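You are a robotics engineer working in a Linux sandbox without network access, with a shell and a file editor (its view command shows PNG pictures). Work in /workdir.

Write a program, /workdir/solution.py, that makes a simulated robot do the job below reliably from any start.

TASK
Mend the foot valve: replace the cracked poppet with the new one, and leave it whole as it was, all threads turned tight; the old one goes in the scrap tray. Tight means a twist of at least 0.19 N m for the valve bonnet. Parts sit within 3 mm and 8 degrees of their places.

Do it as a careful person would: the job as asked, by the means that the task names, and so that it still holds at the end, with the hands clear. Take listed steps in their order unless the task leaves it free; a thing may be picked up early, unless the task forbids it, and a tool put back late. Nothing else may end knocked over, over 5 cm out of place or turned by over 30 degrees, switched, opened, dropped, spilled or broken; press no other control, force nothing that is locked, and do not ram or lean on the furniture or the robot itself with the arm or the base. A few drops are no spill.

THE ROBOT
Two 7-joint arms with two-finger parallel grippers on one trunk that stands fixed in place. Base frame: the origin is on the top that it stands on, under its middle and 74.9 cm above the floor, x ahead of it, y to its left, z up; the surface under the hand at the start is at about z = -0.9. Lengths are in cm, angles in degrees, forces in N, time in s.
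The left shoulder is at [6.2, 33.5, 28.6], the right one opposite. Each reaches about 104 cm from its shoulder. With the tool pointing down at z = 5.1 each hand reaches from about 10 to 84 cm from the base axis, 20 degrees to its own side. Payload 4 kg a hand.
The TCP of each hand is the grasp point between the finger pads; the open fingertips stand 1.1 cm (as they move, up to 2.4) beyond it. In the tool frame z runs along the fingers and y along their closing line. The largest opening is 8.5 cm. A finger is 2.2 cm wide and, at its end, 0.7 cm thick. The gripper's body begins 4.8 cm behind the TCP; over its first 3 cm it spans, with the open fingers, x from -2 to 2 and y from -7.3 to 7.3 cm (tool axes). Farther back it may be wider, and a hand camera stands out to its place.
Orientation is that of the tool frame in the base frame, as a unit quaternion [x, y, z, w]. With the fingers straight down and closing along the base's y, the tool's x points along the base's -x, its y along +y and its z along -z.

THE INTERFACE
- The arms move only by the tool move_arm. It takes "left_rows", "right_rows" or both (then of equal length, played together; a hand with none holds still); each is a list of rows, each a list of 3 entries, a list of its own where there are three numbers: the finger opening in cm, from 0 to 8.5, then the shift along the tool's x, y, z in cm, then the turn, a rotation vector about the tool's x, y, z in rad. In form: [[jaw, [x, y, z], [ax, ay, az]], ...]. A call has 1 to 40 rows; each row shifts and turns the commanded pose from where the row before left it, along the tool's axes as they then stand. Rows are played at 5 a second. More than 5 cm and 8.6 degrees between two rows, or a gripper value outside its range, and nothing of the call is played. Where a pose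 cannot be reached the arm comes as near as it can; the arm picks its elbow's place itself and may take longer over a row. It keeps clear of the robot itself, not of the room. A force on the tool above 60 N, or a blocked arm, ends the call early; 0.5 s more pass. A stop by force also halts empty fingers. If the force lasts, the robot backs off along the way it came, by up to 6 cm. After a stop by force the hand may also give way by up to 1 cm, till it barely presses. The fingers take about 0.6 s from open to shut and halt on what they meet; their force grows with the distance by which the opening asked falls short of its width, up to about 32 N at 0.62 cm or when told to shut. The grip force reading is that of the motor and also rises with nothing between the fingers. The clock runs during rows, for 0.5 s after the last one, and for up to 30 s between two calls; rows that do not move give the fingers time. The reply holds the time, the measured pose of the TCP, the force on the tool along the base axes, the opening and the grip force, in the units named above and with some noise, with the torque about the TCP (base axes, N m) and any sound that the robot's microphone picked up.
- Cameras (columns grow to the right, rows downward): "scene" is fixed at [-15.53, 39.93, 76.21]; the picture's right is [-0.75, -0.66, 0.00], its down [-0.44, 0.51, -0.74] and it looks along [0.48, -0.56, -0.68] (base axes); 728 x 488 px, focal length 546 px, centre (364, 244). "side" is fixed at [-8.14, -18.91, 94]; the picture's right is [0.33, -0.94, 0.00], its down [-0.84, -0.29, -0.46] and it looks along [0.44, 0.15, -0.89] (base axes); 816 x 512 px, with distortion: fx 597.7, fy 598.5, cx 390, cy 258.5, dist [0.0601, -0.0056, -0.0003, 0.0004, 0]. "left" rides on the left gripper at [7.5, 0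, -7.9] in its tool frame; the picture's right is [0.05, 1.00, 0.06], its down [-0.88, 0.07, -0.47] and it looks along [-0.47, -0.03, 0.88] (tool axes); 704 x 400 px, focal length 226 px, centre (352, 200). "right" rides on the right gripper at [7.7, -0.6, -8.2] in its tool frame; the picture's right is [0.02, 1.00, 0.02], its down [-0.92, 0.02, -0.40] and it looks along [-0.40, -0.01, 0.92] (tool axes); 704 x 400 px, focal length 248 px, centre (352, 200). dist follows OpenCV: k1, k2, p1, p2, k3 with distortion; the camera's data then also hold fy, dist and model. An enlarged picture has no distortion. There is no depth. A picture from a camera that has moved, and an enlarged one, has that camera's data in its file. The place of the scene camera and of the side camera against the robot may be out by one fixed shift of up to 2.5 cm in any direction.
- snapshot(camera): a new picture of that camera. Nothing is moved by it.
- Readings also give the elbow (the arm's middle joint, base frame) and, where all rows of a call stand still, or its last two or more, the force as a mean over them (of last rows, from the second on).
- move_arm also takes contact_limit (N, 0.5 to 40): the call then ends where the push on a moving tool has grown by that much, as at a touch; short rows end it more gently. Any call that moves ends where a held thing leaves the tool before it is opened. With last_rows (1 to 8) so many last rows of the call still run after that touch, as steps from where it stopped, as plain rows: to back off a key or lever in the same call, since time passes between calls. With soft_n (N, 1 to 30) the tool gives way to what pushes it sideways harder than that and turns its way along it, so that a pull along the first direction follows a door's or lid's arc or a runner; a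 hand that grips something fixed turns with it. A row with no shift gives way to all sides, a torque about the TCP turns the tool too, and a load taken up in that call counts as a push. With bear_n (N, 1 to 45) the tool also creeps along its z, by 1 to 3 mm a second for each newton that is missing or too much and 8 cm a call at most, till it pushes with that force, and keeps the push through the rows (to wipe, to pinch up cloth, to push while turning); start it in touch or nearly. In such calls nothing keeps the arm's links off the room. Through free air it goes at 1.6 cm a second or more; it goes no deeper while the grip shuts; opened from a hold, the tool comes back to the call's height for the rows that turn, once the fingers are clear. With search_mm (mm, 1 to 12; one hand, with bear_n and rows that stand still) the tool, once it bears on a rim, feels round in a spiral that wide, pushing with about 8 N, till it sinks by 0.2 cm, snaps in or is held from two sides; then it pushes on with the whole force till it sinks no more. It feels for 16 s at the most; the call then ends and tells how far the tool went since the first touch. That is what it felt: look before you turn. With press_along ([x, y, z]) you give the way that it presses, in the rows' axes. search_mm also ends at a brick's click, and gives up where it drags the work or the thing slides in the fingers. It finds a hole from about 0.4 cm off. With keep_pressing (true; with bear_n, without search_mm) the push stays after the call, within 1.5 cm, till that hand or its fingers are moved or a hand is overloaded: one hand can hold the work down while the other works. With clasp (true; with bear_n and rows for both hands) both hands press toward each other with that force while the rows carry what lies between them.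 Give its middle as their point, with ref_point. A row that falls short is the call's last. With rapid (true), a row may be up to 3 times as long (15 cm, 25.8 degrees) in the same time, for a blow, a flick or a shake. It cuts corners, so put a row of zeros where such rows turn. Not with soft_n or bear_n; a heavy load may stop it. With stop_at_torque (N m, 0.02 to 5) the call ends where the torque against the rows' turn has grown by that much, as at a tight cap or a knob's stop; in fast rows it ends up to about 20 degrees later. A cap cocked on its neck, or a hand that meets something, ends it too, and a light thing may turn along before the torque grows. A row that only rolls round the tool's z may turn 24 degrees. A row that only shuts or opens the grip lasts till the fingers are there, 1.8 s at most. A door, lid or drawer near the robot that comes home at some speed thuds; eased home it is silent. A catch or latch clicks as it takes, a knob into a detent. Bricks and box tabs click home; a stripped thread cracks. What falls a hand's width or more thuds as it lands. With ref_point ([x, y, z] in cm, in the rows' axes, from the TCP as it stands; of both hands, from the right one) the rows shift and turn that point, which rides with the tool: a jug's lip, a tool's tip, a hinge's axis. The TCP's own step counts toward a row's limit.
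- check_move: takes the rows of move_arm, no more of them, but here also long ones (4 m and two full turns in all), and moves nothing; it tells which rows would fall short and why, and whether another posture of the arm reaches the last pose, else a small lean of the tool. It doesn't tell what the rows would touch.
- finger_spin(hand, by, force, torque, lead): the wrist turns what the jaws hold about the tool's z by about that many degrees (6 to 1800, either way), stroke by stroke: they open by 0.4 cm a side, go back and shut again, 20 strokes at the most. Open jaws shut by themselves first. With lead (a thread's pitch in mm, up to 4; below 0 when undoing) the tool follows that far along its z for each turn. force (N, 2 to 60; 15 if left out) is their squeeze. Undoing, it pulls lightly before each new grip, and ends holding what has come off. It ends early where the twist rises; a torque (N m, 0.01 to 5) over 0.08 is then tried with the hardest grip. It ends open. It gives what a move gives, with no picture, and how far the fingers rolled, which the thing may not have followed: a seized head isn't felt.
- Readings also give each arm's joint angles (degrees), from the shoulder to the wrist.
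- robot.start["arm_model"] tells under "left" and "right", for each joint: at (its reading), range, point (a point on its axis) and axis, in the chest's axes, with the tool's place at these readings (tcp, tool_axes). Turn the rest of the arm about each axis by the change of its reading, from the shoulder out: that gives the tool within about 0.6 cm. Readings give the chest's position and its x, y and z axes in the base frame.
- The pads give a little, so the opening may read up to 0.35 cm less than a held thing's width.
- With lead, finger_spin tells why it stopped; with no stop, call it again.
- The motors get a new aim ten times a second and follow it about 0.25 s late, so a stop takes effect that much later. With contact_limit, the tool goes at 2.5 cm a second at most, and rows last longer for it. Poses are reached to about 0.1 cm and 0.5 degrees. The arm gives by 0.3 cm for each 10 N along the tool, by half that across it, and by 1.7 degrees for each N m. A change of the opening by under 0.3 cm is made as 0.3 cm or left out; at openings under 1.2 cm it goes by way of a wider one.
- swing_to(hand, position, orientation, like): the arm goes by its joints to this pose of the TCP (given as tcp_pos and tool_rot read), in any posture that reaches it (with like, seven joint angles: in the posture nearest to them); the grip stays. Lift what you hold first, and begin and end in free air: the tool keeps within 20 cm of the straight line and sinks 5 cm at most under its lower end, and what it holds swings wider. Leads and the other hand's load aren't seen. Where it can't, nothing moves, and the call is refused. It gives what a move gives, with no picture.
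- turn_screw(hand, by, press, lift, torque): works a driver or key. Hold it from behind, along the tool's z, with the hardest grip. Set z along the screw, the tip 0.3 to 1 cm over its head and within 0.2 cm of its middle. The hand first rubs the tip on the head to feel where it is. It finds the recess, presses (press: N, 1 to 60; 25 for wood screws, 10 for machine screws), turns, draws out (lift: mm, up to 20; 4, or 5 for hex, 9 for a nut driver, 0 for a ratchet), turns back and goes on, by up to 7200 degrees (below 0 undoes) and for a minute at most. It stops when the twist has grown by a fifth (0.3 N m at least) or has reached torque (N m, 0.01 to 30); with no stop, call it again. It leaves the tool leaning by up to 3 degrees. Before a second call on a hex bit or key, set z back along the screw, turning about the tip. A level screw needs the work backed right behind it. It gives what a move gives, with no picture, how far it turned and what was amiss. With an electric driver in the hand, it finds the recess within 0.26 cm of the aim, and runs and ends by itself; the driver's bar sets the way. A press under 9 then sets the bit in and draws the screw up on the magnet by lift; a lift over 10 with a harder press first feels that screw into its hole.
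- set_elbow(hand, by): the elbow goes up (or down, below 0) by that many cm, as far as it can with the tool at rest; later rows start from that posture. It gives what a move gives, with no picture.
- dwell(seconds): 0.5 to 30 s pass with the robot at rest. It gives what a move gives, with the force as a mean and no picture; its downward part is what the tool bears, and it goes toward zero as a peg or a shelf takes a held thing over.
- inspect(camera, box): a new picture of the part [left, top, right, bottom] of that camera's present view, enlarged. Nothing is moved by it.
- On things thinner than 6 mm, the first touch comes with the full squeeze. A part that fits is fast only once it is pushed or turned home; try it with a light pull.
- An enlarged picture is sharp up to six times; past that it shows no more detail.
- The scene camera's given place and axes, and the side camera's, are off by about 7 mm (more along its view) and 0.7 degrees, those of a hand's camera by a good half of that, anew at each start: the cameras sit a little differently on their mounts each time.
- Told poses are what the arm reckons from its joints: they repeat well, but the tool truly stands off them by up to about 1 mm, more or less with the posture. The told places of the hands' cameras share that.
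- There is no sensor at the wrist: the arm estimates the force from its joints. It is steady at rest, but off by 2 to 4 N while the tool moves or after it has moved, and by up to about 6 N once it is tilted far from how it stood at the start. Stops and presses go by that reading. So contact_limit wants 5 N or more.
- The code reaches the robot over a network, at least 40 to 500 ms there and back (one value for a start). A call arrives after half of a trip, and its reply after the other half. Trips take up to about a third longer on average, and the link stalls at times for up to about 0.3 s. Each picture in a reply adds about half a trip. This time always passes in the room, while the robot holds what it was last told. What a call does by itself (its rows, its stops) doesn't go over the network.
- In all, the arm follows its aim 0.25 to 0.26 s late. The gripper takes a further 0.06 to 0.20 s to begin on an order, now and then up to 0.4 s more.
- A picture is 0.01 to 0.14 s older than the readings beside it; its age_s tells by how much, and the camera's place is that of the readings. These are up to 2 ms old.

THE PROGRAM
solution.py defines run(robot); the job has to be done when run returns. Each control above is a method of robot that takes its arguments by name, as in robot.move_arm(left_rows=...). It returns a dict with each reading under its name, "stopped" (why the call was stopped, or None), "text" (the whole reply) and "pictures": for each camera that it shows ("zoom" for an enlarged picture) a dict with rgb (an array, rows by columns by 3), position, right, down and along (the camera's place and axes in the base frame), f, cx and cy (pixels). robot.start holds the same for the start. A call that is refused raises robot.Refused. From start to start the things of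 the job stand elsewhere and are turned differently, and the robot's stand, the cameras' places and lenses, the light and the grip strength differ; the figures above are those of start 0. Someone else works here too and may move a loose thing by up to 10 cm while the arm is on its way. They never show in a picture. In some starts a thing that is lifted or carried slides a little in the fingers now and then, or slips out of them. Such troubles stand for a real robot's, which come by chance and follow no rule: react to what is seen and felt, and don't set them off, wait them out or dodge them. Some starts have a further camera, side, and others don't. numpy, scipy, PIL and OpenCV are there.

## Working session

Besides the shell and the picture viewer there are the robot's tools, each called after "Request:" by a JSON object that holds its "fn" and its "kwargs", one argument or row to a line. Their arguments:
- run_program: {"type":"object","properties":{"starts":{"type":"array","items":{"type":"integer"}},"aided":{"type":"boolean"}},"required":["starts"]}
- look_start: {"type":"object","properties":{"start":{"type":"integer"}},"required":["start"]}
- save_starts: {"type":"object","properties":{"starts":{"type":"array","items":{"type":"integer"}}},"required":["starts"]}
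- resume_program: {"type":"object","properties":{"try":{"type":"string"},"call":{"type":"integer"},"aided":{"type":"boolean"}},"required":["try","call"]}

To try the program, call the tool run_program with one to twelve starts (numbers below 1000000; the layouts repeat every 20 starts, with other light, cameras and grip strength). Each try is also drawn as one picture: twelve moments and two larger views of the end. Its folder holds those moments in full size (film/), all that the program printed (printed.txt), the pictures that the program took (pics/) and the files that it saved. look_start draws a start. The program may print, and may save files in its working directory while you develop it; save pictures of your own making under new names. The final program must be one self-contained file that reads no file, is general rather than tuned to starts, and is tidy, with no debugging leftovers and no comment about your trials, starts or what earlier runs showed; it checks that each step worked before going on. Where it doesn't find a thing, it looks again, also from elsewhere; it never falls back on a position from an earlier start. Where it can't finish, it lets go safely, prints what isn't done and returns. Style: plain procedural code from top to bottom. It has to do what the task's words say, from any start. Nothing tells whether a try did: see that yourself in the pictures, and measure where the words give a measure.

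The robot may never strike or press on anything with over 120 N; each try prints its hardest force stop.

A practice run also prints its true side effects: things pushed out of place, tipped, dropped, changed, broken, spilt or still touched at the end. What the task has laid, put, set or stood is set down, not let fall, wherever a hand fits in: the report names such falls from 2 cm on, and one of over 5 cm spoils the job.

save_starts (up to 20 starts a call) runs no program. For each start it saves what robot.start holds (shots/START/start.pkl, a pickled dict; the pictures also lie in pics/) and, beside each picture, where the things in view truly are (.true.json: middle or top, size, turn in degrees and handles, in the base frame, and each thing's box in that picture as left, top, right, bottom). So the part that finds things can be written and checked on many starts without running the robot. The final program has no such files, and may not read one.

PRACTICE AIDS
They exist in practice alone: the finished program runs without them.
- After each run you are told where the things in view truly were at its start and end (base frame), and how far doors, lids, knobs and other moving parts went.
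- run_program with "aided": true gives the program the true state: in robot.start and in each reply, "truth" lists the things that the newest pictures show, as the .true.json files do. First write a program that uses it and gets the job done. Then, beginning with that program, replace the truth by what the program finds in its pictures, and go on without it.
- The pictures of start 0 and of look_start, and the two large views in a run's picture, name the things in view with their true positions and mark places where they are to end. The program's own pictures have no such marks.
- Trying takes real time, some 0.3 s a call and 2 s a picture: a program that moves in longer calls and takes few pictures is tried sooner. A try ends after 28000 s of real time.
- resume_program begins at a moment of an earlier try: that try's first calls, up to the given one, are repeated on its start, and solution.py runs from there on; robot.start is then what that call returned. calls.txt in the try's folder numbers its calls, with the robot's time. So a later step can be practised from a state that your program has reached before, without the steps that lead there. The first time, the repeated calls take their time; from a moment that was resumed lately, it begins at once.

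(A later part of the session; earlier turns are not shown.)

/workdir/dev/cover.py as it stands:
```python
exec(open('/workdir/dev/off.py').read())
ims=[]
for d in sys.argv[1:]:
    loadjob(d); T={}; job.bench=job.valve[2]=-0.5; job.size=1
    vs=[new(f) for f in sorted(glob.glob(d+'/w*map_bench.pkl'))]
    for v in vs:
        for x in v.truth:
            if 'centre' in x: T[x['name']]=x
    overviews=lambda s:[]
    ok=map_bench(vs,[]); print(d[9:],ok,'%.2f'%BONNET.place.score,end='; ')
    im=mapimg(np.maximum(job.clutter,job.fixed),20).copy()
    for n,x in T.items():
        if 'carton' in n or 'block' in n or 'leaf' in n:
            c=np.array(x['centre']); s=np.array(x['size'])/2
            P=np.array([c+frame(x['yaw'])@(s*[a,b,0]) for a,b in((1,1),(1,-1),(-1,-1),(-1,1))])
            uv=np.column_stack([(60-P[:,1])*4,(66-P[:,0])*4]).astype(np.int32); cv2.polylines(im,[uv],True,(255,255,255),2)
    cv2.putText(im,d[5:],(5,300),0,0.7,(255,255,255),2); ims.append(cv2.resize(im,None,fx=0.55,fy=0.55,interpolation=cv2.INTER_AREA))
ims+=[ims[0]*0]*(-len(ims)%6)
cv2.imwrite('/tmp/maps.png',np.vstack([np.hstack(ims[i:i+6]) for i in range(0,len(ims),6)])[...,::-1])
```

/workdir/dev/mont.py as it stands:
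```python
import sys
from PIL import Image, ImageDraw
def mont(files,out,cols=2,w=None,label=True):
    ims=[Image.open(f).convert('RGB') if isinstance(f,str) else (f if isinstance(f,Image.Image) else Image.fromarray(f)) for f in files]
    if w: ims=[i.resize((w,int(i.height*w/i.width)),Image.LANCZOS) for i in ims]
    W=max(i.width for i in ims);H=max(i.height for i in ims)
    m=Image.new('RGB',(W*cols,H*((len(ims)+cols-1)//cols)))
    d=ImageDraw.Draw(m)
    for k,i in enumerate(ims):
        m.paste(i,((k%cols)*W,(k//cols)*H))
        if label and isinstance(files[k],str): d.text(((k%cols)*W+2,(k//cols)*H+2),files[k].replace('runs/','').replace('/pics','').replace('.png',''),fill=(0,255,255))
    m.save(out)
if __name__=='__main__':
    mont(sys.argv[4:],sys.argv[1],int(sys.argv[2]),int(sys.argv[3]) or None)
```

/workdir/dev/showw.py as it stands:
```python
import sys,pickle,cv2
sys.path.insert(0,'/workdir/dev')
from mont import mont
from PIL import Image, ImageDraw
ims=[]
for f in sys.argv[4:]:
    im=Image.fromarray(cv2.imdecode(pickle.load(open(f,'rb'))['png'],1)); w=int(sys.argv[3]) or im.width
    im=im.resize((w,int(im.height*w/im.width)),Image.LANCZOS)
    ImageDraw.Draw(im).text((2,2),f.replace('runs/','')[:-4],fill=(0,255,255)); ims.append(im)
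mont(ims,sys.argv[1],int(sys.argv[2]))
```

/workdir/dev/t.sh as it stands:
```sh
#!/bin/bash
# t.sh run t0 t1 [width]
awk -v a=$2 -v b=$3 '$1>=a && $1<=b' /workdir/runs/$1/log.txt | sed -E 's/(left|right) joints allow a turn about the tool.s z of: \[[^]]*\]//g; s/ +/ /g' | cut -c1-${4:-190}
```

```bash
cd /workdir && dev/t.sh 024_start310 470 506 | grep -v "^ *[0-9.]* look"; dev/t.sh 024_start310 545 790 170 | grep -v -e " look" -e refine -e is_it -e " 1 \[" ; python dev/cover.py runs/024_start310 >/dev/null; python dev/mont.py /tmp/a.png 2 800 runs/024_start310/film.png /tmp/maps.png
```

```text
 470.5 . move l 22 [3.95, -8.44, 14.47] h-37/l5 F [0.8, -1.4, -0.8] Mz -0.1 o 2.52 j [62, 34, -40, 102, 20, 55, -73] ez 63 
 478.4 . move l 15 9 [4.07, -8.49, 7.28] h-37/l5 F [0.8, -2.4, 0.8] Mz -0.02 o 2.52 j [66, 40, -35, 107, 25, 43, -76] ez 60 
 482.2 refine new poppet 1 {foot=[ 7.88 -11.35 1.63] axis=[-0.78 0.59 -0.22] score=0.71} moved [-0.06 0.01 -0.05]
 482.2 = locate left new poppet {foot=[ 7.85 -11.36 1.68] axis=[-0.78 0.59 -0.22]} 1.20 -> {foot=[ 7.88 -11.35 1.63] axis=[-0.78 0.59 -0.22] score=0.71} cpu 0.1 
 482.2 . move l 1 [4.16, -8.53, 7.1] h-37/l5 F [0.7, -0.7, 0.2] Mz -0.04 o 2.52 j [66, 40, -34, 107, 26, 43, -77] ez 60 
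 483.7 . move l 14 7 [4.13, -8.52, 2.33] h-37/l5 F [0.8, -2.3, -0.3] Mz -0.06 o 2.52 j [68, 46, -31, 108, 30, 37, -80] ez 57 
 487.4 . move l 1 [4.14, -8.53, 2.35] h-37/l5 F [0.7, -2.8, -0.2] Mz -0.06 o 1.15 j [68, 46, -31, 108, 30, 37, -80] ez 57 
 488.6 . move l 7 14 [4.2, -8.53, 5.42] h-37/l5 F [1.8, -1.6, -2.2] Mz -0.27 o 1.15 j [66, 42, -34, 107, 27, 41, -78] ez 59 
 490.8 . move l 8 [4.04, -8.39, 16.8] h-37/l5 F [0.3, -0.7, -2.9] Mz -0.1 o 1.15 j [61, 31, -41, 100, 19, 58, -73] ez 64 
 493.3 > put_down valve
 493.3 . move l 32 [29.08, 50.37, 16.79] h-45/l5 F [0.0, -1.7, -0.6] Mz -0.09 o 1.15 j [-8, 10, 27, 126, 0, 45, 79] ez 70 
 501.1 . move l 22 9 [29.02, 50.32, 5.91] h-45/l5 F [1.1, -1.3, -1.6] Mz 0.04 o 1.15 j [-17, 26, 18, 134, -10, 21, 89] ez 66 
 549.2 = best_fit [view] new poppet {foot=[32.5 47.25 1.68] axis=[-0.65 0.72 -0.22] score=0.53} -> {foot=[32.68 47.28 1.96] axis=[-0.66 0.71 -0.25] score=0.46} cpu 0.4 
 549.2 = best_fit [view] new poppet {foot=[25.67 53.57 1.68] axis=[ 0.79 -0.57 -0.22] score=0.26} -> {foot=[32.7 47.28 2.13] axis=[-0.66 0.71 -0.25] score=0.47} cpu 0.4 
 549.2 = best_fit [view] new poppet {foot=[ 9.58 37.84 -0.03] axis=[ 0.6 -0.44 0.67] score=0.29} -> {foot=[15.87 38.41 2.66] axis=[-0.99 -0.03 -0.16] score=0.27} cpu 0.4 
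 549.2 = best_fit [view] new poppet {foot=[26.27 6.3 1.56] axis=[-0.94 0. 0.34] score=0.36} -> {foot=[25.96 7.08 1.59] axis=[-0.94 0.17 0.3 ] score=0.26} cpu 0.4 
 549.2 = best_fit [view] new poppet {foot=[24.39 21.53 0.37] axis=[0.37 0.64 0.67] score=0.34} -> {foot=[27.34 27.22 -0.16] axis=[-0.07 -0.19 0.98] score=0.52} cpu 0.4 
 549.2 = best_fit [view] new poppet {foot=[26.23 4.15 1.56] axis=[-0.29 0.89 0.34] score=0.33} -> {foot=[26.35 4.35 1.6 ] axis=[-0.31 0.89 0.34] score=0.29} cpu 0.3 
 549.2 = best_fit [view] new poppet {foot=[26.83 9.01 0.77] axis=[-0.6 0.44 0.67] score=0.33} -> {foot=[26.84 9.02 0.73] axis=[-0.58 0.43 0.7 ] score=0.28} cpu 0.3 
 549.2 = best_fit [view] new poppet {foot=[23.77 21.05 0.76] axis=[-0.94 0. 0.34] score=0.27} -> {foot=[24.73 21.88 2.34] axis=[-0.83 -0.54 -0.17] score=0.22} cpu 0.3 
 549.2 = best_fit [view] new poppet {foot=[16.27 6.3 2.48] axis=[ 0.97 0. -0.22] score=0.26} -> {foot=[16.48 7.15 2.55] axis=[ 0.98 -0.09 -0.15] score=0.25} cpu 0.3 
 549.2 = best_fit [view] new poppet {foot=[18.43 13.16 -0.03] axis=[ 0.08 -0.74 0.67] score=0.26} -> {foot=[19.52 13.43 0.17] axis=[ 0.04 -0.77 0.63] score=0.30} cpu 0.4 
 549.2 = best_fit [view] new poppet {foot=[22.82 31.02 1.68] axis=[-0.95 -0.2 -0.22] score=0.25} -> {foot=[19.91 33.87 -0.32] axis=[ 0.24 -0.92 0.32] score=0.25} cpu 0.3 
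 549.2 . move l 9 [36.94, 27.03, 35.96] h-0/l-0 F [-0.4, -2.0, -0.9] Mz -0.14 o 8.51 j [-106, -36, -66, 95, -34, 99, 38] ez 61 
 594.2 = best_fit [view] new poppet {foot=[32.5 47.25 1.68] axis=[-0.65 0.72 -0.22] score=0.55} -> {foot=[32.38 47.32 1.46] axis=[-0.69 0.69 -0.22] score=0.68} cpu 0.3 
 594.2 > close_views new poppet {foot=[32.38 47.32 1.46] axis=[-0.69 0.69 -0.22] score=0.68}
 594.2 . move l 13 [29.87, 49.85, 14.56] h-75/l0 F [0.6, -0.9, -0.2] Mz -0.15 o 6.05 j [-169, -22, -116, 126, -27, 46, 145] ez 67 
 604.8 . move l 14 9 [29.96, 49.68, 7.85] h-75/l0 F [0.8, -2.7, 0.0] Mz 0.07 o 6.05 j [-175, -34, -120, 131, -48, 40, 166] ez 62 
 608.4 . move l 35 [29.93, 49.62, 14.53] h120/l-0 F [-0.9, -0.8, -0.6] Mz -0.12 o 6.05 j [-161, -60, -73, 126, -56, 84, -9] ez 49 
 617.3 . move l 14 9 [29.87, 49.83, 7.83] h120/l-0 F [1.2, -3.1, -1.0] Mz -0.02 o 6.05 j [-165, -65, -82, 131, -67, 78, -4] ez 45 
 620.9 = close_views -> [view, view] cpu 0.2 
 620.9 = best_fit [view, view] new poppet {foot=[32.38 47.32 1.46] axis=[-0.69 0.69 -0.22] score=0.68} -> {foot=[32.44 47.18 1.66] axis=[-0.69 0.69 -0.22] score=0.68} cpu
 620.9 > pick_up new poppet valve
 620.9 = best_hold new poppet valve -> hold(left h135 l40 s-63 tcp[27.88 51.7 2.29] foot[-4.53 -0. -4.59]) cpu 0.2 strain 1.1
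 620.9 CHECK left hand would fall short: row 2, 3, 4, 5 (row 2: joint 1 at its end (1 is at the shoulder); short by 0.5 cm and 8.0 degrees; another posture of the arm rea
 620.9 CHECK left hand would fall short: row 2, 3, 4, 5 (row 2: joint 1 at its end (1 is at the shoulder); short by 0.4 cm and 7.0 degrees; another posture of the arm rea
 620.9 CHECK left hand would fall short: row 2, 3, 4, 5 (row 2: joint 1 at its end (1 is at the shoulder); short by 0.4 cm and 5.0 degrees; another posture of the arm rea
 620.9 CHECK left hand would fall short: row 3, 4, 5 (row 3: joint 1 at its end (1 is at the shoulder); short by 1.6 cm and 24.0 degrees; another posture of the arm reach
 620.9 CHECK left hand would fall short: row 4, 5, 6 (row 4: joint 1 at its end (1 is at the shoulder); short by 1.4 cm and 20.0 degrees; another posture of the arm reach
 620.9 CHECK left hand would fall short: row 4, 5, 6, 7 (row 4: joint 1 at its end (1 is at the shoulder); short by 1.0 cm and 15.0 degrees; another posture of the arm re
 620.9 CHECK left hand would fall short: row 9, 10, 11, 12, 13 (row 9: joint 1 at its end (1 is at the shoulder); short by 1.1 cm and 35.0 degrees; another posture of the
 620.9 CHECK left hand would fall short: row 9, 10, 11, 12 (row 9: joint 1 at its end (1 is at the shoulder); short by 1.3 cm and 37.0 degrees; another posture of the arm
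 620.9 PRINT Trying again: the left hand finds no way
 620.9 > back_off
 620.9 . move l 14 20 [29.92, 49.81, 14.55] h120/l-4 F [0.5, -2.0, -2.0] Mz -0.29 o 2.52 j [-157, -61, -71, 127, -56, 82, -11] ez 48 
 632.4 . move l 19 [37.95, 29.91, 41.96] h-0/l-0 F [0.4, -1.1, -0.1] Mz -0.05 o 2.52 j [-110, -29, -70, 83, -28, 105, 35] ez 64 
 637.4 . swin l 0 [37.99, 29.98, 41.99] h-0/l-0 F [0.7, -1.1, -0.2] Mz 0.03 o 2.52 j [-6, 1, -11, 84, 0, 94, -5] ez 70
 643.5 > pick_up new poppet valve
 643.5 = best_hold new poppet valve -> hold(left h-45 l-65 s38 tcp[27.59 51.98 1.75] foot[ 2.82 0. -6.22]) cpu 0.5 strain 8.5
 643.5 . move l 13 [27.59, 52.05, 14.57] h-45/l-65 F [-1.6, -4.2, 0.4] Mz 0.2 o 2.52 j [46, -79, 104, 119, 16, 55, 95] ez 36 
 648.5 . set_ l 0 [27.56, 52.09, 14.57] h-45/l-65 F [-0.7, -4.3, 0.4] Mz 0.14 o 2.52 j [58, -56, 135, 119, -16, 57, 137] ez 52
 651.1 . move l 15 9 [27.62, 51.95, 7.16] h-45/l-65 F [-1.4, -3.5, 0.6] Mz 0.16 o 2.52 j [61, -67, 139, 117, -12, 50, 139] ez 45 
 655.0 = locate left new poppet {foot=[32.44 47.18 1.68] axis=[-0.69 0.69 -0.22]} 1.20 -> {foot=[32.37 47.13 1.7 ] axis=[-0.69 0.69 -0.22] score=0.66} cpu 0.1 
 658.6 . move l 16 7 [27.56, 51.97, 5.44] h-45/l-65 F [0.1, -3.4, 1.9] Mz 0.09 o 2.52 j [61, -69, 141, 117, -11, 49, 140] ez 43 stopped in row 8 (left hand): TOUCH
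 660.9 . move l 19 7 [27.52, 52.01, 5.37] h-45/l-65 F [-1.5, -3.2, 3.0] Mz 0.26 o 2.52 j [61, -69, 140, 117, -10, 48, 140] ez 43 stopped in row 3 (left hand): TOUCH
 662.4 PRINT Trying again: the left hand can't get round the new poppet
 662.4 > back_off
 662.4 . move l 19 20 [27.51, 52.01, 14.59] h-45/l-65 F [-0.6, -4.3, -0.4] Mz 0.13 o 2.52 j [57, -57, 133, 119, -15, 57, 135] ez 51 
 667.1 > hunt new poppet
 667.1 . move l 12 [26.06, 48.07, 37.98] h0/l0 F [0.1, -2.3, 0.0] Mz -0.23 o 8.51 j [36, 39, 134, 102, -28, 106, 96] ez 60 
 671.6 = best_fit [view] new poppet {foot=[32.73 47.26 1.68] axis=[-0.65 0.72 -0.22] score=0.51} -> {foot=[32.59 47.21 1.82] axis=[-0.69 0.69 -0.22] score=0.63} cpu 0.4 
 671.6 > close_views new poppet {foot=[32.59 47.21 1.82] axis=[-0.69 0.69 -0.22] score=0.63}
 671.6 . move l 12 [30.1, 49.62, 14.6] h-75/l-0 F [0.8, -2.0, -0.9] Mz -0.09 o 6.05 j [23, 29, 81, 129, -37, 53, 156] ez 65 
 681.6 . move l 13 9 [30.1, 49.63, 8.09] h-75/l0 F [1.2, -2.1, 0.5] Mz -0.02 o 6.05 j [5, 29, 54, 133, -43, 35, 157] ez 64 
 685.0 . move l 35 [30.09, 49.59, 14.46] h120/l0 F [0.6, -1.4, -0.3] Mz 0.01 o 6.05 j [21, 64, 112, 129, -56, 89, -6] ez 46 
 694.0 . move l 13 9 [30.12, 49.62, 8.13] h120/l0 F [0.2, -1.7, -0.3] Mz -0.01 o 6.05 j [18, 70, 103, 134, -66, 85, -3] ez 42 
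 697.5 = close_views -> [view, view] cpu 0.2 
 697.5 = best_fit [view, view] new poppet {foot=[32.59 47.21 1.82] axis=[-0.69 0.69 -0.22] score=0.63} -> {foot=[32.45 47.18 1.66] axis=[-0.69 0.69 -0.23] score=0.63} cpu
 697.5 > pick_up new poppet valve
 697.5 = best_hold new poppet valve -> hold(left h135 l40 s-63 tcp[27.9 51.7 2.29] foot[-4.53 -0. -4.59]) cpu 0.2 strain 8.1
 697.5 . move l 9 [27.94, 51.72, 14.62] h135/l40 F [0.3, -3.2, 0.0] Mz -0.01 o 2.52 j [-27, 51, 78, 126, -56, 99, 6] ez 54 
 705.2 . move l 15 9 [27.84, 51.72, 7.08] h136/l40 F [-0.1, -3.9, 0.6] Mz 0.05 o 2.52 j [-32, 61, 69, 129, -66, 95, 14] ez 48 
 709.1 = locate left new poppet {foot=[32.45 47.18 1.68] axis=[-0.69 0.69 -0.22]} 1.20 -> {foot=[32.42 47.18 1.67] axis=[-0.69 0.69 -0.22] score=0.80} cpu 0.1 
 710.6 . move l 15 7 [27.92, 51.71, 2.7] h135/l40 F [0.3, -4.8, 1.2] Mz -0.03 o 2.52 j [-34, 67, 64, 129, -72, 94, 19] ez 44 stopped in row 15 (left hand): TOUCH
 714.7 . move l 3 7 [27.9, 51.72, 2.61] h135/l39 F [-0.4, -5.6, 3.0] Mz 0.05 o 2.52 j [-34, 67, 64, 129, -73, 93, 19] ez 44 stopped in row 3 (left hand): TOUCH
 717.8 . move l 7 14 [27.87, 51.63, 5.57] h135/l40 F [-0.1, -3.6, -1.5] Mz -0.06 o 1.15 j [-33, 63, 67, 129, -68, 94, 16] ez 47 
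 720.0 . move l 9 [27.86, 51.73, 18.74] h135/l40 F [-0.4, -2.8, -0.6] Mz -0.12 o 1.15 j [-24, 42, 79, 124, -52, 98, -1] ez 59 
 722.6 > put_down valve
 722.6 . move l 25 [30.6, -3.65, 18.56] h15/l-63 F [-1.0, -1.2, 2.4] Mz -0.32 o 1.15 j [93, 41, 1, 108, 61, 74, -150] ez 59 
 730.3 . move l 19 9 [30.66, -3.6, 9.07] h15/l-63 F [-0.1, -2.5, 1.8] Mz -0.01 o 1.15 j [94, 54, 2, 108, 64, 67, -161] ez 53 
 734.9 > lower hold(left h135 l40 s-63 tcp[27.86 51.71 2.28] foot[-4.33 0. -4.92]) {cost=30.36 tcp=[30.66 -3.63 5.65] turn=h15/l-63 place={foot=[33. -3. -0.44] axis=[0. 0
 734.9 . move l 30 6 [30.79, -3.53, 5.77] h15/l-63 F [-1.7, -1.5, 2.9] Mz -0.12 o 1.15 j [94, 59, 3, 107, 65, 65, -164] ez 50 stopped in row 25 (left hand): TOUCH
 740.8 . move l 8 6 [30.79, -3.58, 5.78] h15/l-63 F [-0.2, -1.7, 3.3] Mz -0.03 o 1.15 j [94, 58, 2, 106, 64, 66, -163] ez 50 stopped in row 3 (left hand): TOUCH
 742.3 = lower -> True cpu 0.0 
 743.5 . move l 5 [30.82, -3.53, 10.03] h15/l-63 F [-0.8, -2.3, 2.5] Mz -0.17 o 2.55 j [94, 53, 2, 108, 63, 68, -160] ez 53 
 745.5 = locate left new poppet {foot=[33.13 -2.95 -0.44] axis=[0. 0. 1.]} 1.20 -> {foot=[33.11 -2.84 -0.42] axis=[0. 0. 1.] score=0.66} cpu 0.1 
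 745.5 > pick_up new poppet valve
 745.5 = best_hold new poppet valve -> hold(left h-105 l0 s0 tcp[33.11 -2.84 6.11] foot[ 0. 0. -6.53]) cpu 0.5 strain 0.5
 745.5 . move l 22 [33.05, -2.83, 14.48] h-105/l-0 F [0.3, -2.1, 0.1] Mz 0.07 o 2.55 j [16, 44, -61, 98, 43, 64, 13] ez 58 
 753.4 . move l 9 9 [33.13, -2.86, 10.09] h-105/l-0 F [1.0, -1.9, -0.6] Mz -0.09 o 2.55 j [18, 48, -57, 101, 47, 58, 10] ez 57 
 756.0 = locate left new poppet {foot=[33.11 -2.84 -0.42] axis=[0. 0. 1.] score=0.66} 1.20 -> {foot=[33.05 -2.82 -0.34] axis=[0. 0. 1.] score=0.79} cpu 0.1 
 757.5 . move l 12 7 [33.1, -2.91, 6.11] h-105/l0 F [1.1, -1.8, -0.1] Mz 0.14 o 2.55 j [20, 51, -54, 103, 51, 53, 7] ez 55 
 762.0 . move l 7 14 [33.11, -2.75, 9.21] h-105/l-0 F [0.4, -2.1, -0.8] Mz -0.38 o 1.15 j [18, 48, -56, 102, 48, 57, 10] ez 56 
 764.3 . move l 7 [32.99, -2.84, 18.57] h-105/l0 F [1.3, -1.3, -1.0] Mz -0.16 o 1.15 j [15, 41, -63, 95, 39, 69, 16] ez 60 
 766.5 > put_down valve
 766.5 . move l 8 [21.38, 3.4, 18.52] h-105/l-0 F [0.9, -1.6, -1.8] Mz -0.27 o 1.15 j [10, 29, -71, 115, 33, 58, 6] ez 65 
 769.5 . move l 12 9 [21.44, 3.35, 13.04] h-105/l-0 F [1.2, -2.3, -0.5] Mz -0.05 o 1.15 j [17, 34, -64, 120, 41, 50, 0] ez 63 
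 772.7 > lower hold(left h-105 l0 s0 tcp[33.05 -2.82 6.19] foot[-0.05 -0. -6.46]) {cost=0.11 tcp=[21.45 3.38 9.5 ] turn=h-105/l0 place={foot=[21.46 3.44 3.04] axis=[ 0. -
 772.7 . move l 31 6 [21.5, 3.31, 9.69] h-105/l-0 F [0.8, -1.9, 0.3] Mz -0.13 o 1.15 j [21, 37, -58, 122, 46, 45, -5] ez 62 stopped in row 26 (left hand): TOUCH
 778.7 . move l 8 6 [21.5, 3.3, 9.68] h-105/l-0 F [1.1, -2.1, 0.2] Mz -0.13 o 1.15 j [21, 37, -58, 123, 46, 45, -5] ez 62 stopped in row 3 (left hand): TOUCH
 780.2 = lower -> True cpu 0.0 
 781.6 . move l 4 [21.47, 3.36, 13.48] h-105/l-0 F [1.2, -2.0, -0.4] Mz -0.28 o 2.55 j [16, 33, -64, 120, 40, 51, 0] ez 63 
 783.2 = locate left new poppet {foot=[21.51 3.35 3.04] axis=[ 0. -0. 1.]} 1.20 -> {foot=[21.52 3.42 3.11] axis=[0. 0. 1.] score=0.84} cpu 0.1 
 783.2 > pick_up spacer valve
 783.2 = best_hold spacer valve -> hold(left h-105 l0 s0 tcp[ 31.5 -21.03 2.1 ] foot[ 0. 0. -2.54]) cpu 0.5 strain 1.7
 783.2 . move l 10 [31.6, -21.04, 14.41] h-105/l0 F [1.3, -2.3, -1.1] Mz -0.24 o 4.17 j [42, 57, -53, 63, 44, 78, 14] ez 51 
 787.8 . move l 19 9 [31.61, -21.03, 5.06] h-105/l0 F [1.0, -2.1, -0.7] Mz 0.04 o 4.17 j [42, 64, -50, 69, 48, 68, 11] ez 47 
```

View /workdir/runs/024_start310/film.png

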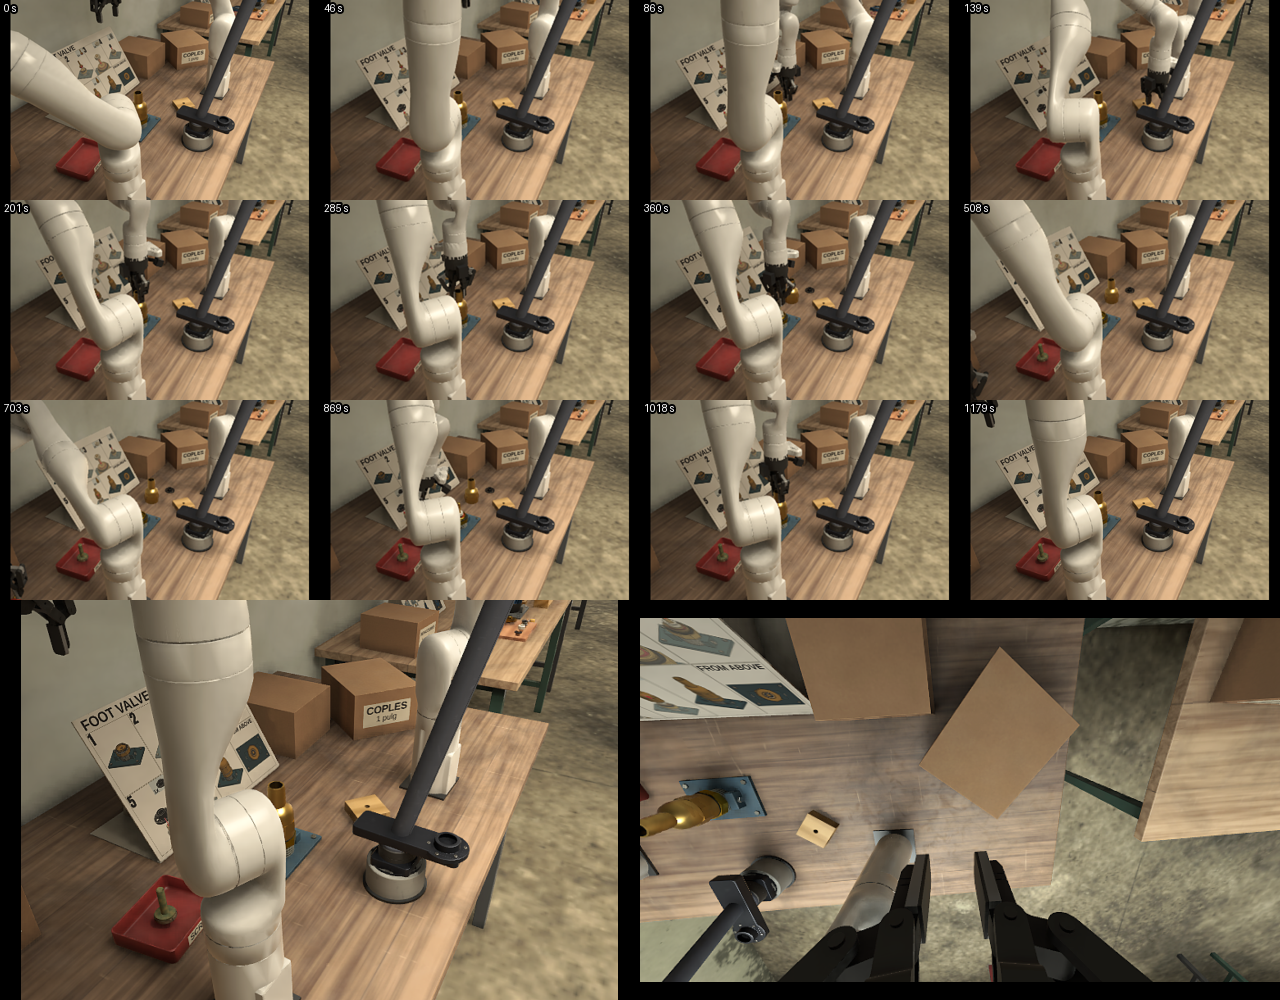

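```bash
cd /workdir && ls runs/024_start310/ | grep -E "map_bench"; python dev/showw.py /tmp/b.png 2 700 $(ls runs/024_start310/w*map_bench.pkl | head -2); python dev/cover.py runs/024_start310 runs/024_start309 runs/024_start305 >/dev/null; python dev/mont.py /tmp/a.png 1 1400 /tmp/b.png /tmp/maps.png; ls runs/024_start310/film | head -20
```

```text
w009_map_bench.pkl
w010_map_bench.pkl
w011_map_bench.pkl
w012_map_bench.pkl
00_0s.png
01_46s.png
02_86s.png
03_139s.png
04_201s.png
05_285s.png
06_360s.png
07_508s.png
08_703s.png
09_869s.png
10_1018s.png
11_1179s.png
```

View /tmp/a.png

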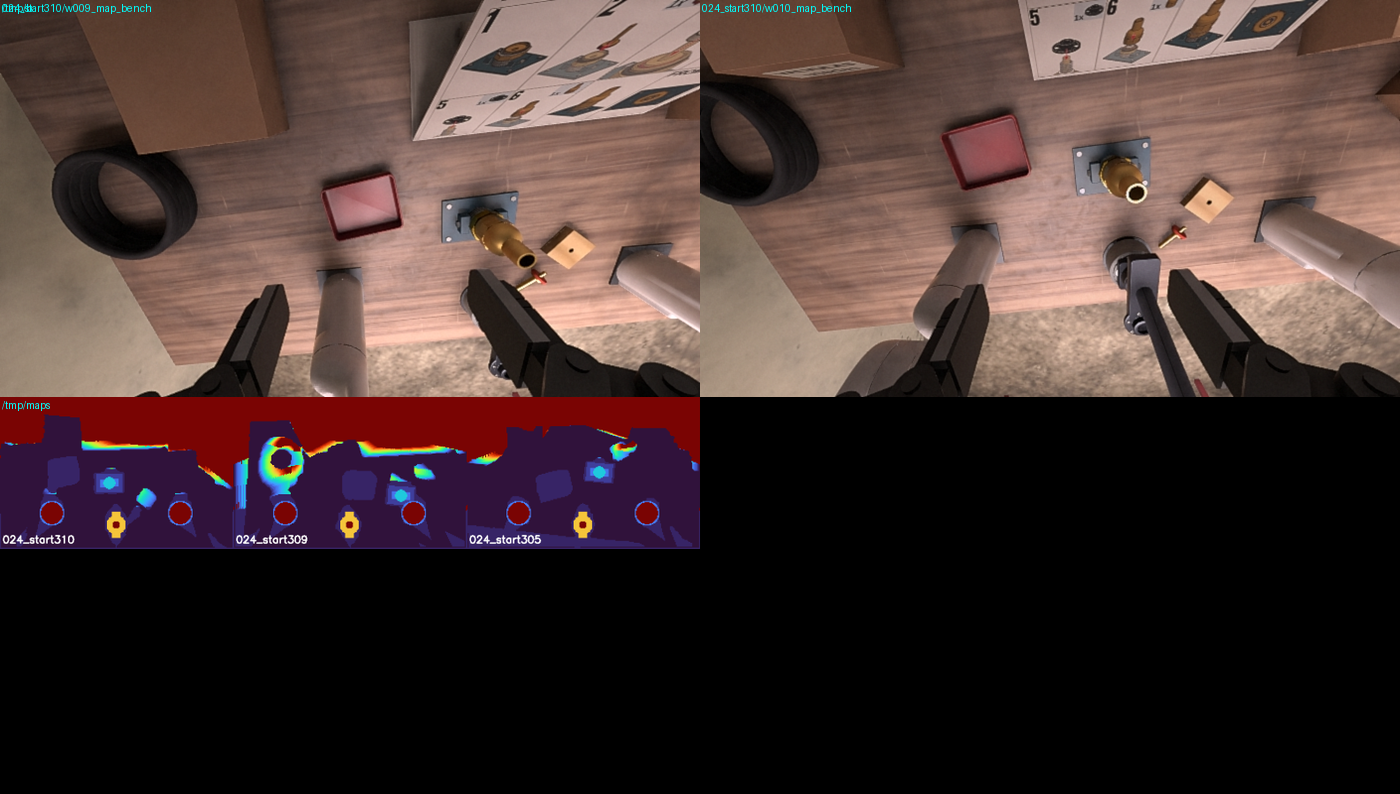

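```bash
cd /workdir && for s in 305 301 300; do echo == $s; grep -E "^ *[0-9.]+  > " runs/024_start$s/log.txt | cut -c1-40 | awk '{printf "%s %s %s | ", $1,$3,$4}'; echo; done; dev/t.sh 024_start305 100 330 170 | grep -e best_fit -e close_views -e move | head -50
```

```text
== 305
20.5 check_camera left | 31.3 check_camera right | 45.7 map_bench [] | 67.0 touch_bench  | 91.2 measure_valve  | 99.3 hunt new | 330.5 pick_up bonnet | 487.8 put_down bench | 509.9 pick_up stem | 524.4 put_down bench | 545.5 pick_up spring | 561.0 put_down bench | 583.4 pick_up spacer | 599.3 put_down bench | 620.8 pick_up cracked | 636.5 put_down tray | 655.9 pick_up new | 683.6 put_down valve | 703.8 pick_up spacer | 726.0 put_down valve | 749.4 pick_up spring | 768.8 put_down valve | 787.9 pick_up stem | 807.0 put_down valve | 820.5 pick_up bonnet | 837.3 put_down valve | 856.9 tighten  | 1038.8 check_scrap  | 1048.1 hands_clear  | 
== 301
22.0 check_camera left | 33.1 check_camera right | 47.0 map_bench [] | 68.3 touch_bench  | 85.5 measure_valve  | 95.4 hunt new | 184.3 pick_up bonnet | 335.1 put_down bench | 355.4 pick_up stem | 371.1 put_down bench | 390.1 pick_up spring | 408.1 put_down bench | 426.3 pick_up spacer | 443.0 put_down bench | 462.4 pick_up cracked | 490.1 put_down tray | 509.1 pick_up new | 535.0 put_down valve | 562.6 pick_up spacer | 573.3 back_off  | 578.7 hunt spacer | 615.5 pick_up spacer | 642.8 put_down valve | 668.0 pick_up spring | 688.7 put_down valve | 706.4 pick_up stem | 725.1 put_down valve | 740.2 pick_up bonnet | 767.4 put_down valve | 787.7 tighten  | 978.7 check_scrap  | 988.0 hands_clear  | 
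== 300
20.3 check_camera left | 29.1 check_camera right | 40.7 map_bench [] | 58.9 touch_bench  | 82.0 measure_valve  | 88.8 hunt new | 132.7 pick_up bonnet | 268.6 put_down bench | 288.6 pick_up stem | 304.3 put_down bench | 323.7 pick_up spring | 338.2 put_down bench | 355.4 pick_up spacer | 370.2 put_down bench | 387.4 pick_up cracked | 403.2 put_down tray | 420.3 pick_up new | 436.6 put_down valve | 451.2 pick_up spacer | 469.0 put_down valve | 487.5 pick_up spring | 505.6 put_down valve | 522.5 pick_up stem | 540.9 put_down valve | 555.8 pick_up bonnet | 570.8 put_down valve | 589.7 tighten  | 761.6 check_scrap  | 773.4 hands_clear  | 
 106.3 . move r 12 [25.91, -13.94, 38.02] h0/l-0 F [0.8, 0.5, 0.2] Mz 0.03 o 8.53 j [33, -5, -8, 97, 0, 87, -42] ez 70 
 109.9 = best_fit [view] new poppet {foot=[25.41 -6.62 7.3 ] axis=[ 0. 0. -1.] score=0.74} -> {foot=[25.58 -6.78 7.55] axis=[ 0.01 0.01 -1. ] score=0.78} cpu 0.4 
 109.9 = best_fit [view] new poppet {foot=[25.38 -6.6 2.37] axis=[-0.49 0.84 -0.22] score=0.34} -> {foot=[23.42 -5.15 -3.17] axis=[ 0.4 -0.03 0.92] score=0.52} cpu 0.4 
 109.9 = best_fit [view] new poppet {foot=[ 29.12 -12.68 0.44] axis=[-0.41 0.09 0.91] score=0.33} -> {foot=[27.33 -9.37 4.3 ] axis=[ 0.49 -0.84 -0.23] score=0.26} cpu 0.4
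 109.9 = best_fit [view] new poppet {foot=[27.41 -9.87 7.3 ] axis=[ 0. 0. -1.] score=0.30} -> {foot=[27.49 -9.88 7.88] axis=[ 0.01 -0.01 -1. ] score=0.34} cpu 0.4 
 109.9 = best_fit [view] new poppet {foot=[-1.05 -1. 0.44] axis=[ 0.34 -0.25 0.91] score=0.33} -> {foot=[-1.16 -0.82 0.27] axis=[ 0.34 -0.26 0.9 ] score=0.26} cpu 0.4 
 109.9 = best_fit [view] new poppet {foot=[-0.85 5.83 0.66] axis=[ 0.5 -0.55 0.67] score=0.31} -> {foot=[-0.67 5.68 0.86] axis=[ 0.48 -0.57 0.67] score=0.29} cpu 0.4 
 109.9 = best_fit [view] new poppet {foot=[-2.71 1.88 0.66] axis=[0.74 0. 0.67] score=0.29} -> {foot=[-0.27 -2. 2.18] axis=[0.26 0.93 0.26] score=0.26} cpu 0.4 
 109.9 = best_fit [view] new poppet {foot=[ 1.1 -5.89 0.66] axis=[0.37 0.64 0.67] score=0.28} -> {foot=[ 2.59 -2.96 -0.32] axis=[ 0.33 -0.23 0.91] score=0.23} cpu 0.4 
 109.9 = best_fit [view] new poppet {foot=[ 42.63 -22.1 1.57] axis=[-0.49 0.84 -0.22] score=0.39} -> {foot=[ 41.42 -20.38 -1.86] axis=[-0.62 0.29 0.73] score=0.22} cpu 0.
 109.9 = best_fit [view] new poppet {foot=[ 38.4 -15.58 -0.36] axis=[-0.21 -0.37 0.91] score=0.32} -> {foot=[ 37.95 -16.13 6.51] axis=[-0.04 -0.02 -1. ] score=0.22} cpu 0
 109.9 = best_fit [view] new poppet {foot=[ 34.2 -17.56 -0.36] axis=[ 0.41 -0.09 0.91] score=0.30} -> {foot=[ 34.3 -17.73 -0.57] axis=[ 0.39 -0.06 0.92] score=0.20} cpu 0
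 109.9 = best_fit [view] new poppet {foot=[ 37.87 -21.04 -0.36] axis=[-0.13 0.4 0.91] score=0.28} -> {foot=[ 33.98 -17.29 -0.52] axis=[ 0.44 -0.13 0.89] score=0.19} cpu 0
 109.9 = best_fit [view] new poppet {foot=[ 0.66 -33.37 0.24] axis=[0. 0. 1.] score=0.33} -> {foot=[ 0.22 -29.16 2.68] axis=[ 0.02 -0.94 0.33] score=0.31} cpu 0.2 
 109.9 = best_fit [view] new poppet {foot=[ 2.91 -31.87 7.3 ] axis=[ 0. 0. -1.] score=0.30} -> {foot=[ -1.26 -33.42 1.41] axis=[0.73 0.15 0.67] score=0.00} cpu 0.3 
 109.9 = best_fit [view] new poppet {foot=[ 0.55 -34.47 1.57] axis=[-0.89 -0.4 -0.22] score=0.30} -> {foot=[ -4.39 -37.67 -2.75] axis=[0. 0. 1.] score=0.00} cpu 0.1 
 109.9 = best_fit [view] new poppet {foot=[ 1.15 -32.81 1.45] axis=[-0.92 0.2 0.34] score=0.29} -> {foot=[ 0.83 -33.13 -0.25] axis=[-0.23 0.35 0.91] score=0.28} cpu 0.4 
 109.9 = best_fit [view] new poppet {foot=[-22.91 4.17 -0.14] axis=[ 0.73 -0.15 0.67] score=0.45} -> {foot=[-21. 3.01 0.54] axis=[ 0.77 -0.05 0.64] score=0.35} cpu 0.3 
 109.9 = best_fit [view] new poppet {foot=[-21.37 0.03 0.65] axis=[0.86 0.38 0.34] score=0.40} -> {foot=[-21.33 0.25 0.5 ] axis=[0.85 0.35 0.38] score=0.35} cpu 0.4 
 109.9 = best_fit [view] new poppet {foot=[-16.34 2.88 6.5 ] axis=[ 0. 0. -1.] score=0.31} -> {foot=[-19.97 2.73 1.23] axis=[ 0.77 -0.08 0.63] score=0.37} cpu 0.4 
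 109.9 = best_fit [view] new poppet {foot=[-7.69 -1.67 0.65] axis=[0.1 0.93 0.34] score=0.30} -> {foot=[-7.7 -1.6 0.54] axis=[0.02 0.96 0.29] score=0.30} cpu 0.4 
 109.9 . move r 7 [39.11, -6.0, 37.94] h0/l0 F [-0.6, 0.3, 0.5] Mz -0.05 o 8.53 j [33, 15, -7, 74, 1, 89, -40] ez 69 
 164.2 = best_fit [view] new poppet {foot=[18.67 -9.37 -0.36] axis=[0.42 0. 0.91] score=0.69} -> {foot=[18.32 -9.03 -0.61] axis=[ 0.4 -0.01 0.92] score=0.56} cpu 0.4 
 164.2 = best_fit [view] new poppet {foot=[22.16 -8.87 7.3 ] axis=[ 0. 0. -1.] score=0.62} -> {foot=[18.84 -9.29 0.46] axis=[ 0.49 -0.08 0.87] score=0.55} cpu 0.4 
 164.2 = best_fit [view] new poppet {foot=[20.6 -9.12 1.57] axis=[-0.97 0. -0.22] score=0.53} -> {foot=[16.92 -9.56 -3.43] axis=[0.36 0.13 0.93] score=0.57} cpu 0.4 
 164.2 = best_fit [view] new poppet {foot=[20.21 -8.57 1.57] axis=[-0.65 -0.72 -0.22] score=0.39} -> {foot=[16.87 -9.36 -3.5 ] axis=[0.35 0.01 0.93] score=0.57} cpu 0.4 
 164.2 = best_fit [view] new poppet {foot=[-2.5 5. 1.45] axis=[ 0.47 -0.81 0.34] score=0.32} -> {foot=[-2.14 5.04 1.68] axis=[ 0.37 -0.87 0.32] score=0.30} cpu 0.4 
 164.2 = best_fit [view] new poppet {foot=[-1.98 6.55 2.37] axis=[-0.1 -0.97 -0.22] score=0.30} -> {foot=[-3.46 5.25 0.37] axis=[ 0.46 -0.78 0.43] score=0.28} cpu 0.4 
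 164.2 = best_fit [view] new poppet {foot=[ 1.97 -2.33 0.66] axis=[-0.73 -0.15 0.67] score=0.29} -> {foot=[ 2.61 -2.71 0.76] axis=[-0.77 -0.06 0.63] score=0.32} cpu 0.4 
 164.2 = best_fit [view] new poppet {foot=[-4.5 -3.24 1.45] axis=[0.47 0.81 0.34] score=0.27} -> {foot=[-2.7 -4.41 3.25] axis=[-0.06 0.99 -0.15] score=0.31} cpu 0.4 
 164.2 = best_fit [view] new poppet {foot=[ 42.38 -22.35 1.57] axis=[-0.49 0.84 -0.22] score=0.34} -> {foot=[ 42.05 -16.21 0.12] axis=[-0.86 -0.45 0.24] score=0.31} cpu 0
 164.2 = best_fit [view] new poppet {foot=[ 40.16 -19.73 -0.36] axis=[-0.28 0.31 0.91] score=0.32} -> {foot=[ 42.34 -15.82 2.02] axis=[-0.86 -0.45 0.23] score=0.32} cpu 0
 164.2 = best_fit [view] new poppet {foot=[ 30.55 -13.16 1.57] axis=[ 0.95 -0.2 -0.22] score=0.31} -> {foot=[ 30.25 -13.62 1.9 ] axis=[ 0.95 -0.13 -0.29] score=0.30} cpu 
 164.2 = best_fit [view] new poppet {foot=[ 38.66 -15.62 6.5 ] axis=[ 0. 0. -1.] score=0.30} -> {foot=[ 39.03 -15.57 6.68] axis=[ 0.01 0. -1. ] score=0.22} cpu 0.4 
 164.2 = best_fit [view] new poppet {foot=[25.65 21.57 1.05] axis=[-0.92 -0.2 0.34] score=0.36} -> {foot=[25.74 21.59 1.31] axis=[-0.9 -0.34 0.27] score=0.35} cpu 0.4 
 164.2 = best_fit [view] new poppet {foot=[26.41 8.63 6.9 ] axis=[ 0. 0. -1.] score=0.35} -> {foot=[26.26 8.57 6.65] axis=[ 0. 0.05 -1. ] score=0.32} cpu 0.4 
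 164.2 = best_fit [view] new poppet {foot=[17.41 7.27 0.04] axis=[0.28 0.31 0.91] score=0.35} -> {foot=[17.27 7.66 -0.36] axis=[0.25 0.26 0.93] score=0.27} cpu 0.4 
 164.2 = best_fit [view] new poppet {foot=[18.94 17.86 1.97] axis=[-0.79 0.57 -0.22] score=0.29} -> {foot=[18.91 17.61 2.12] axis=[-0.86 0.44 -0.24] score=0.16} cpu 0.3 
 164.2 . move r 15 [29.76, -48.02, 40.11] h-0/l-0 F [1.2, 1.3, 1.1] Mz -0.12 o 8.53 j [3, -6, 31, 94, 3, 91, 27] ez 70 
 211.9 . move l 15 [38.99, 5.98, 38.03] h0/l-0 F [0.6, 0.4, -1.8] Mz -0.01 o 8.47 j [14, 18, -37, 74, 11, 90, -49] ez 68 
 216.4 = best_fit [view] new poppet {foot=[ 18.91 -14.37 -0.56] axis=[0. 0. 1.] score=0.67} -> {foot=[ 21.09 -12.98 3.14] axis=[-0.89 -0.43 -0.17] score=0.61} cpu 0.4 
 216.4 = best_fit [view] new poppet {foot=[ 20.05 -13.72 1.57] axis=[-0.89 -0.4 -0.22] score=0.59} -> {foot=[ 20.29 -13.55 1.96] axis=[-0.88 -0.41 -0.23] score=0.63} cpu 
 216.4 = best_fit [view] new poppet {foot=[ 21.16 -12.87 6.5 ] axis=[ 0. 0. -1.] score=0.59} -> {foot=[ 21.04 -12.92 6.55] axis=[ 0.04 0.04 -1. ] score=0.55} cpu 0.4 
 216.4 = best_fit [view] new poppet {foot=[ 19.47 -13.35 1.57] axis=[-0.3 -0.93 -0.22] score=0.41} -> {foot=[ 16.53 -16.09 -2.79] axis=[0.41 0.26 0.88] score=0.57} cpu 0.
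 216.4 = best_fit [view] new poppet {foot=[ 12.9 -14.31 0.65] axis=[-0.92 0.2 0.34] score=0.36} -> {foot=[ 10.34 -15.68 -1.33] axis=[0.38 0.18 0.91] score=0.23} cpu 0.4 
 216.4 = best_fit [view] new poppet {foot=[ 16.55 -14.22 1.57] axis=[-0.89 -0.4 -0.22] score=0.34} -> {foot=[ 17.49 -14.44 -1.43] axis=[-0.8 -0.21 0.57] score=0.25} cpu 0
 216.4 = best_fit [view] new poppet {foot=[ 3.77 -15.84 1.57] axis=[-0.95 0.2 -0.22] score=0.33} -> {foot=[ 0.09 -15.18 -1.59] axis=[ 0.6 -0.44 0.67] score=0.00} cpu 0.1 
 216.4 = best_fit [view] new poppet {foot=[2.03 2.38 0.66] axis=[-0.74 0. 0.67] score=0.32} -> {foot=[1.97 2.58 0.69] axis=[-0.72 -0.01 0.69] score=0.31} cpu 0.4 
 216.4 = best_fit [view] new poppet {foot=[ 39.66 -23.37 6.5 ] axis=[ 0. 0. -1.] score=0.37} -> {foot=[ 38.93 -26.4 -0.44] axis=[0.11 0.38 0.92] score=0.45} cpu 0.4 
 216.4 = best_fit [view] new poppet {foot=[ 39.72 -15.08 -0.14] axis=[-0.73 -0.15 0.67] score=0.32} -> {foot=[ 40.8 -15.16 0.55] axis=[-0.84 -0.42 0.35] score=0.24} cpu 0
```

```bash
cd /workdir && dev/t.sh 024_start305 100 331 190 | grep -B1 -E "best_fit.*\} -> \{foot=\[ *(3[7-9]|4[0-2])\.[0-9]* +-2[0-9]" | grep -v "^--"; dev/t.sh 024_start305 100 331 | grep -E "look.*\[ *42\.[0-9]* +-(8|38)\.[0-9]* +-0.5"
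```

```text
 109.9 look w026_hunt.pkl [ 40.91 -19.12 0.78]
 109.9 = best_fit [view] new poppet {foot=[ 42.63 -22.1 1.57] axis=[-0.49 0.84 -0.22] score=0.39} -> {foot=[ 41.42 -20.38 -1.86] axis=[-0.62 0.29 0.73] score=0.22} cpu 0.4 
 216.4 look w073_hunt.pkl [ 39.66 -23.37 2.97]
 216.4 = best_fit [view] new poppet {foot=[ 39.66 -23.37 6.5 ] axis=[ 0. 0. -1.] score=0.37} -> {foot=[ 38.93 -26.4 -0.44] axis=[0.11 0.38 0.92] score=0.45} cpu 0.4 
 273.9 look w110_hunt.pkl [ 39.41 -25.12 2.97]
 273.9 = best_fit [view] new poppet {foot=[ 39.41 -25.12 -0.56] axis=[0. 0. 1.] score=0.75} -> {foot=[ 39.55 -25.07 -0.54] axis=[0. 0. 1.] score=0.82} cpu 0.4 
 330.5 = close_views -> [view, view] cpu 0.2 
 330.5 = best_fit [view, view] new poppet {foot=[ 39.55 -25.07 -0.54] axis=[0. 0. 1.] score=0.82} -> {foot=[ 39.56 -25.1 -0.51] axis=[-0. 0. 1.] score=0.80} cpu 3.9 
 109.9 look w025_hunt.pkl [42.16 -8.37 -0.56]
 164.2 look w051_hunt.pkl [42.16 -8.37 -0.56]
 216.4 look w072_hunt.pkl [42.16 -8.37 -0.56]
 273.9 look w098_hunt.pkl [42.16 -8.37 -0.56]
 273.9 look w109_hunt.pkl [ 42.16 -38.37 -0.56]
```

```bash
cd /workdir && python dev/showw.py /tmp/a.png 3 620 runs/024_start305/w025*.pkl runs/024_start305/w051*.pkl runs/024_start305/w072*.pkl runs/024_start305/w073*.pkl runs/024_start305/w109*.pkl runs/024_start305/w110*.pkl; dev/t.sh 024_start305 100 331 | grep -E "look.* -0.56\]|move" | cut -c1-60 | head -40
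```

```text
 106.3 . move r 12 [25.91, -13.94, 38.02] h0/l-0 F [0.8, 0.5
 109.9 look w015_hunt.pkl [24.16 -8.37 -0.56]
 109.9 look w020_hunt.pkl [ 6.16 -8.37 -0.56]
 109.9 look w025_hunt.pkl [42.16 -8.37 -0.56]
 109.9 look w030_hunt.pkl [ 24.16 -38.37 -0.56]
 109.9 look w031_hunt.pkl [ 6.16 -38.37 -0.56]
 109.9 look w036_hunt.pkl [-11.84 -8.37 -0.56]
 109.9 . move r 7 [39.11, -6.0, 37.94] h0/l0 F [-0.6, 0.3, 0
 164.2 look w041_hunt.pkl [24.16 -8.37 -0.56]
 164.2 look w046_hunt.pkl [ 6.16 -8.37 -0.56]
 164.2 look w051_hunt.pkl [42.16 -8.37 -0.56]
 164.2 look w056_hunt.pkl [24.16 21.63 -0.56]
 164.2 look w061_hunt.pkl [42.16 21.63 -0.56]
 164.2 . move r 15 [29.76, -48.02, 40.11] h-0/l-0 F [1.2, 1.
 211.9 . move l 15 [38.99, 5.98, 38.03] h0/l-0 F [0.6, 0.4, 
 216.4 look w062_hunt.pkl [24.16 -8.37 -0.56]
 216.4 look w067_hunt.pkl [ 6.16 -8.37 -0.56]
 216.4 look w072_hunt.pkl [42.16 -8.37 -0.56]
 216.4 look w077_hunt.pkl [24.16 21.63 -0.56]
 216.4 look w082_hunt.pkl [ 6.16 21.63 -0.56]
 216.4 look w087_hunt.pkl [42.16 21.63 -0.56]
 216.4 . move l 15 [30.03, 48.06, 40.08] h-0/l0 F [1.4, 0.2,
 270.2 . move r 9 [37.1, -27.1, 36.0] h-0/l-0 F [1.4, 0.6, 0
 273.9 look w088_hunt.pkl [24.16 -8.37 -0.56]
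 273.9 look w093_hunt.pkl [ 6.16 -8.37 -0.56]
 273.9 look w098_hunt.pkl [42.16 -8.37 -0.56]
 273.9 look w103_hunt.pkl [ 24.16 -38.37 -0.56]
 273.9 look w104_hunt.pkl [ 6.16 -38.37 -0.56]
 273.9 look w109_hunt.pkl [ 42.16 -38.37 -0.56]
 273.9 . move r 6 [36.01, -25.9, 22.85] h15/l-15 F [2.0, -0.
 323.2 . move r 27 [38.51, -28.97, 16.31] h-105/l30 F [2.3, 
 330.5 . move r 29 [27.18, -8.23, 17.54] h30/l-0 F [-0.4, 1.
```

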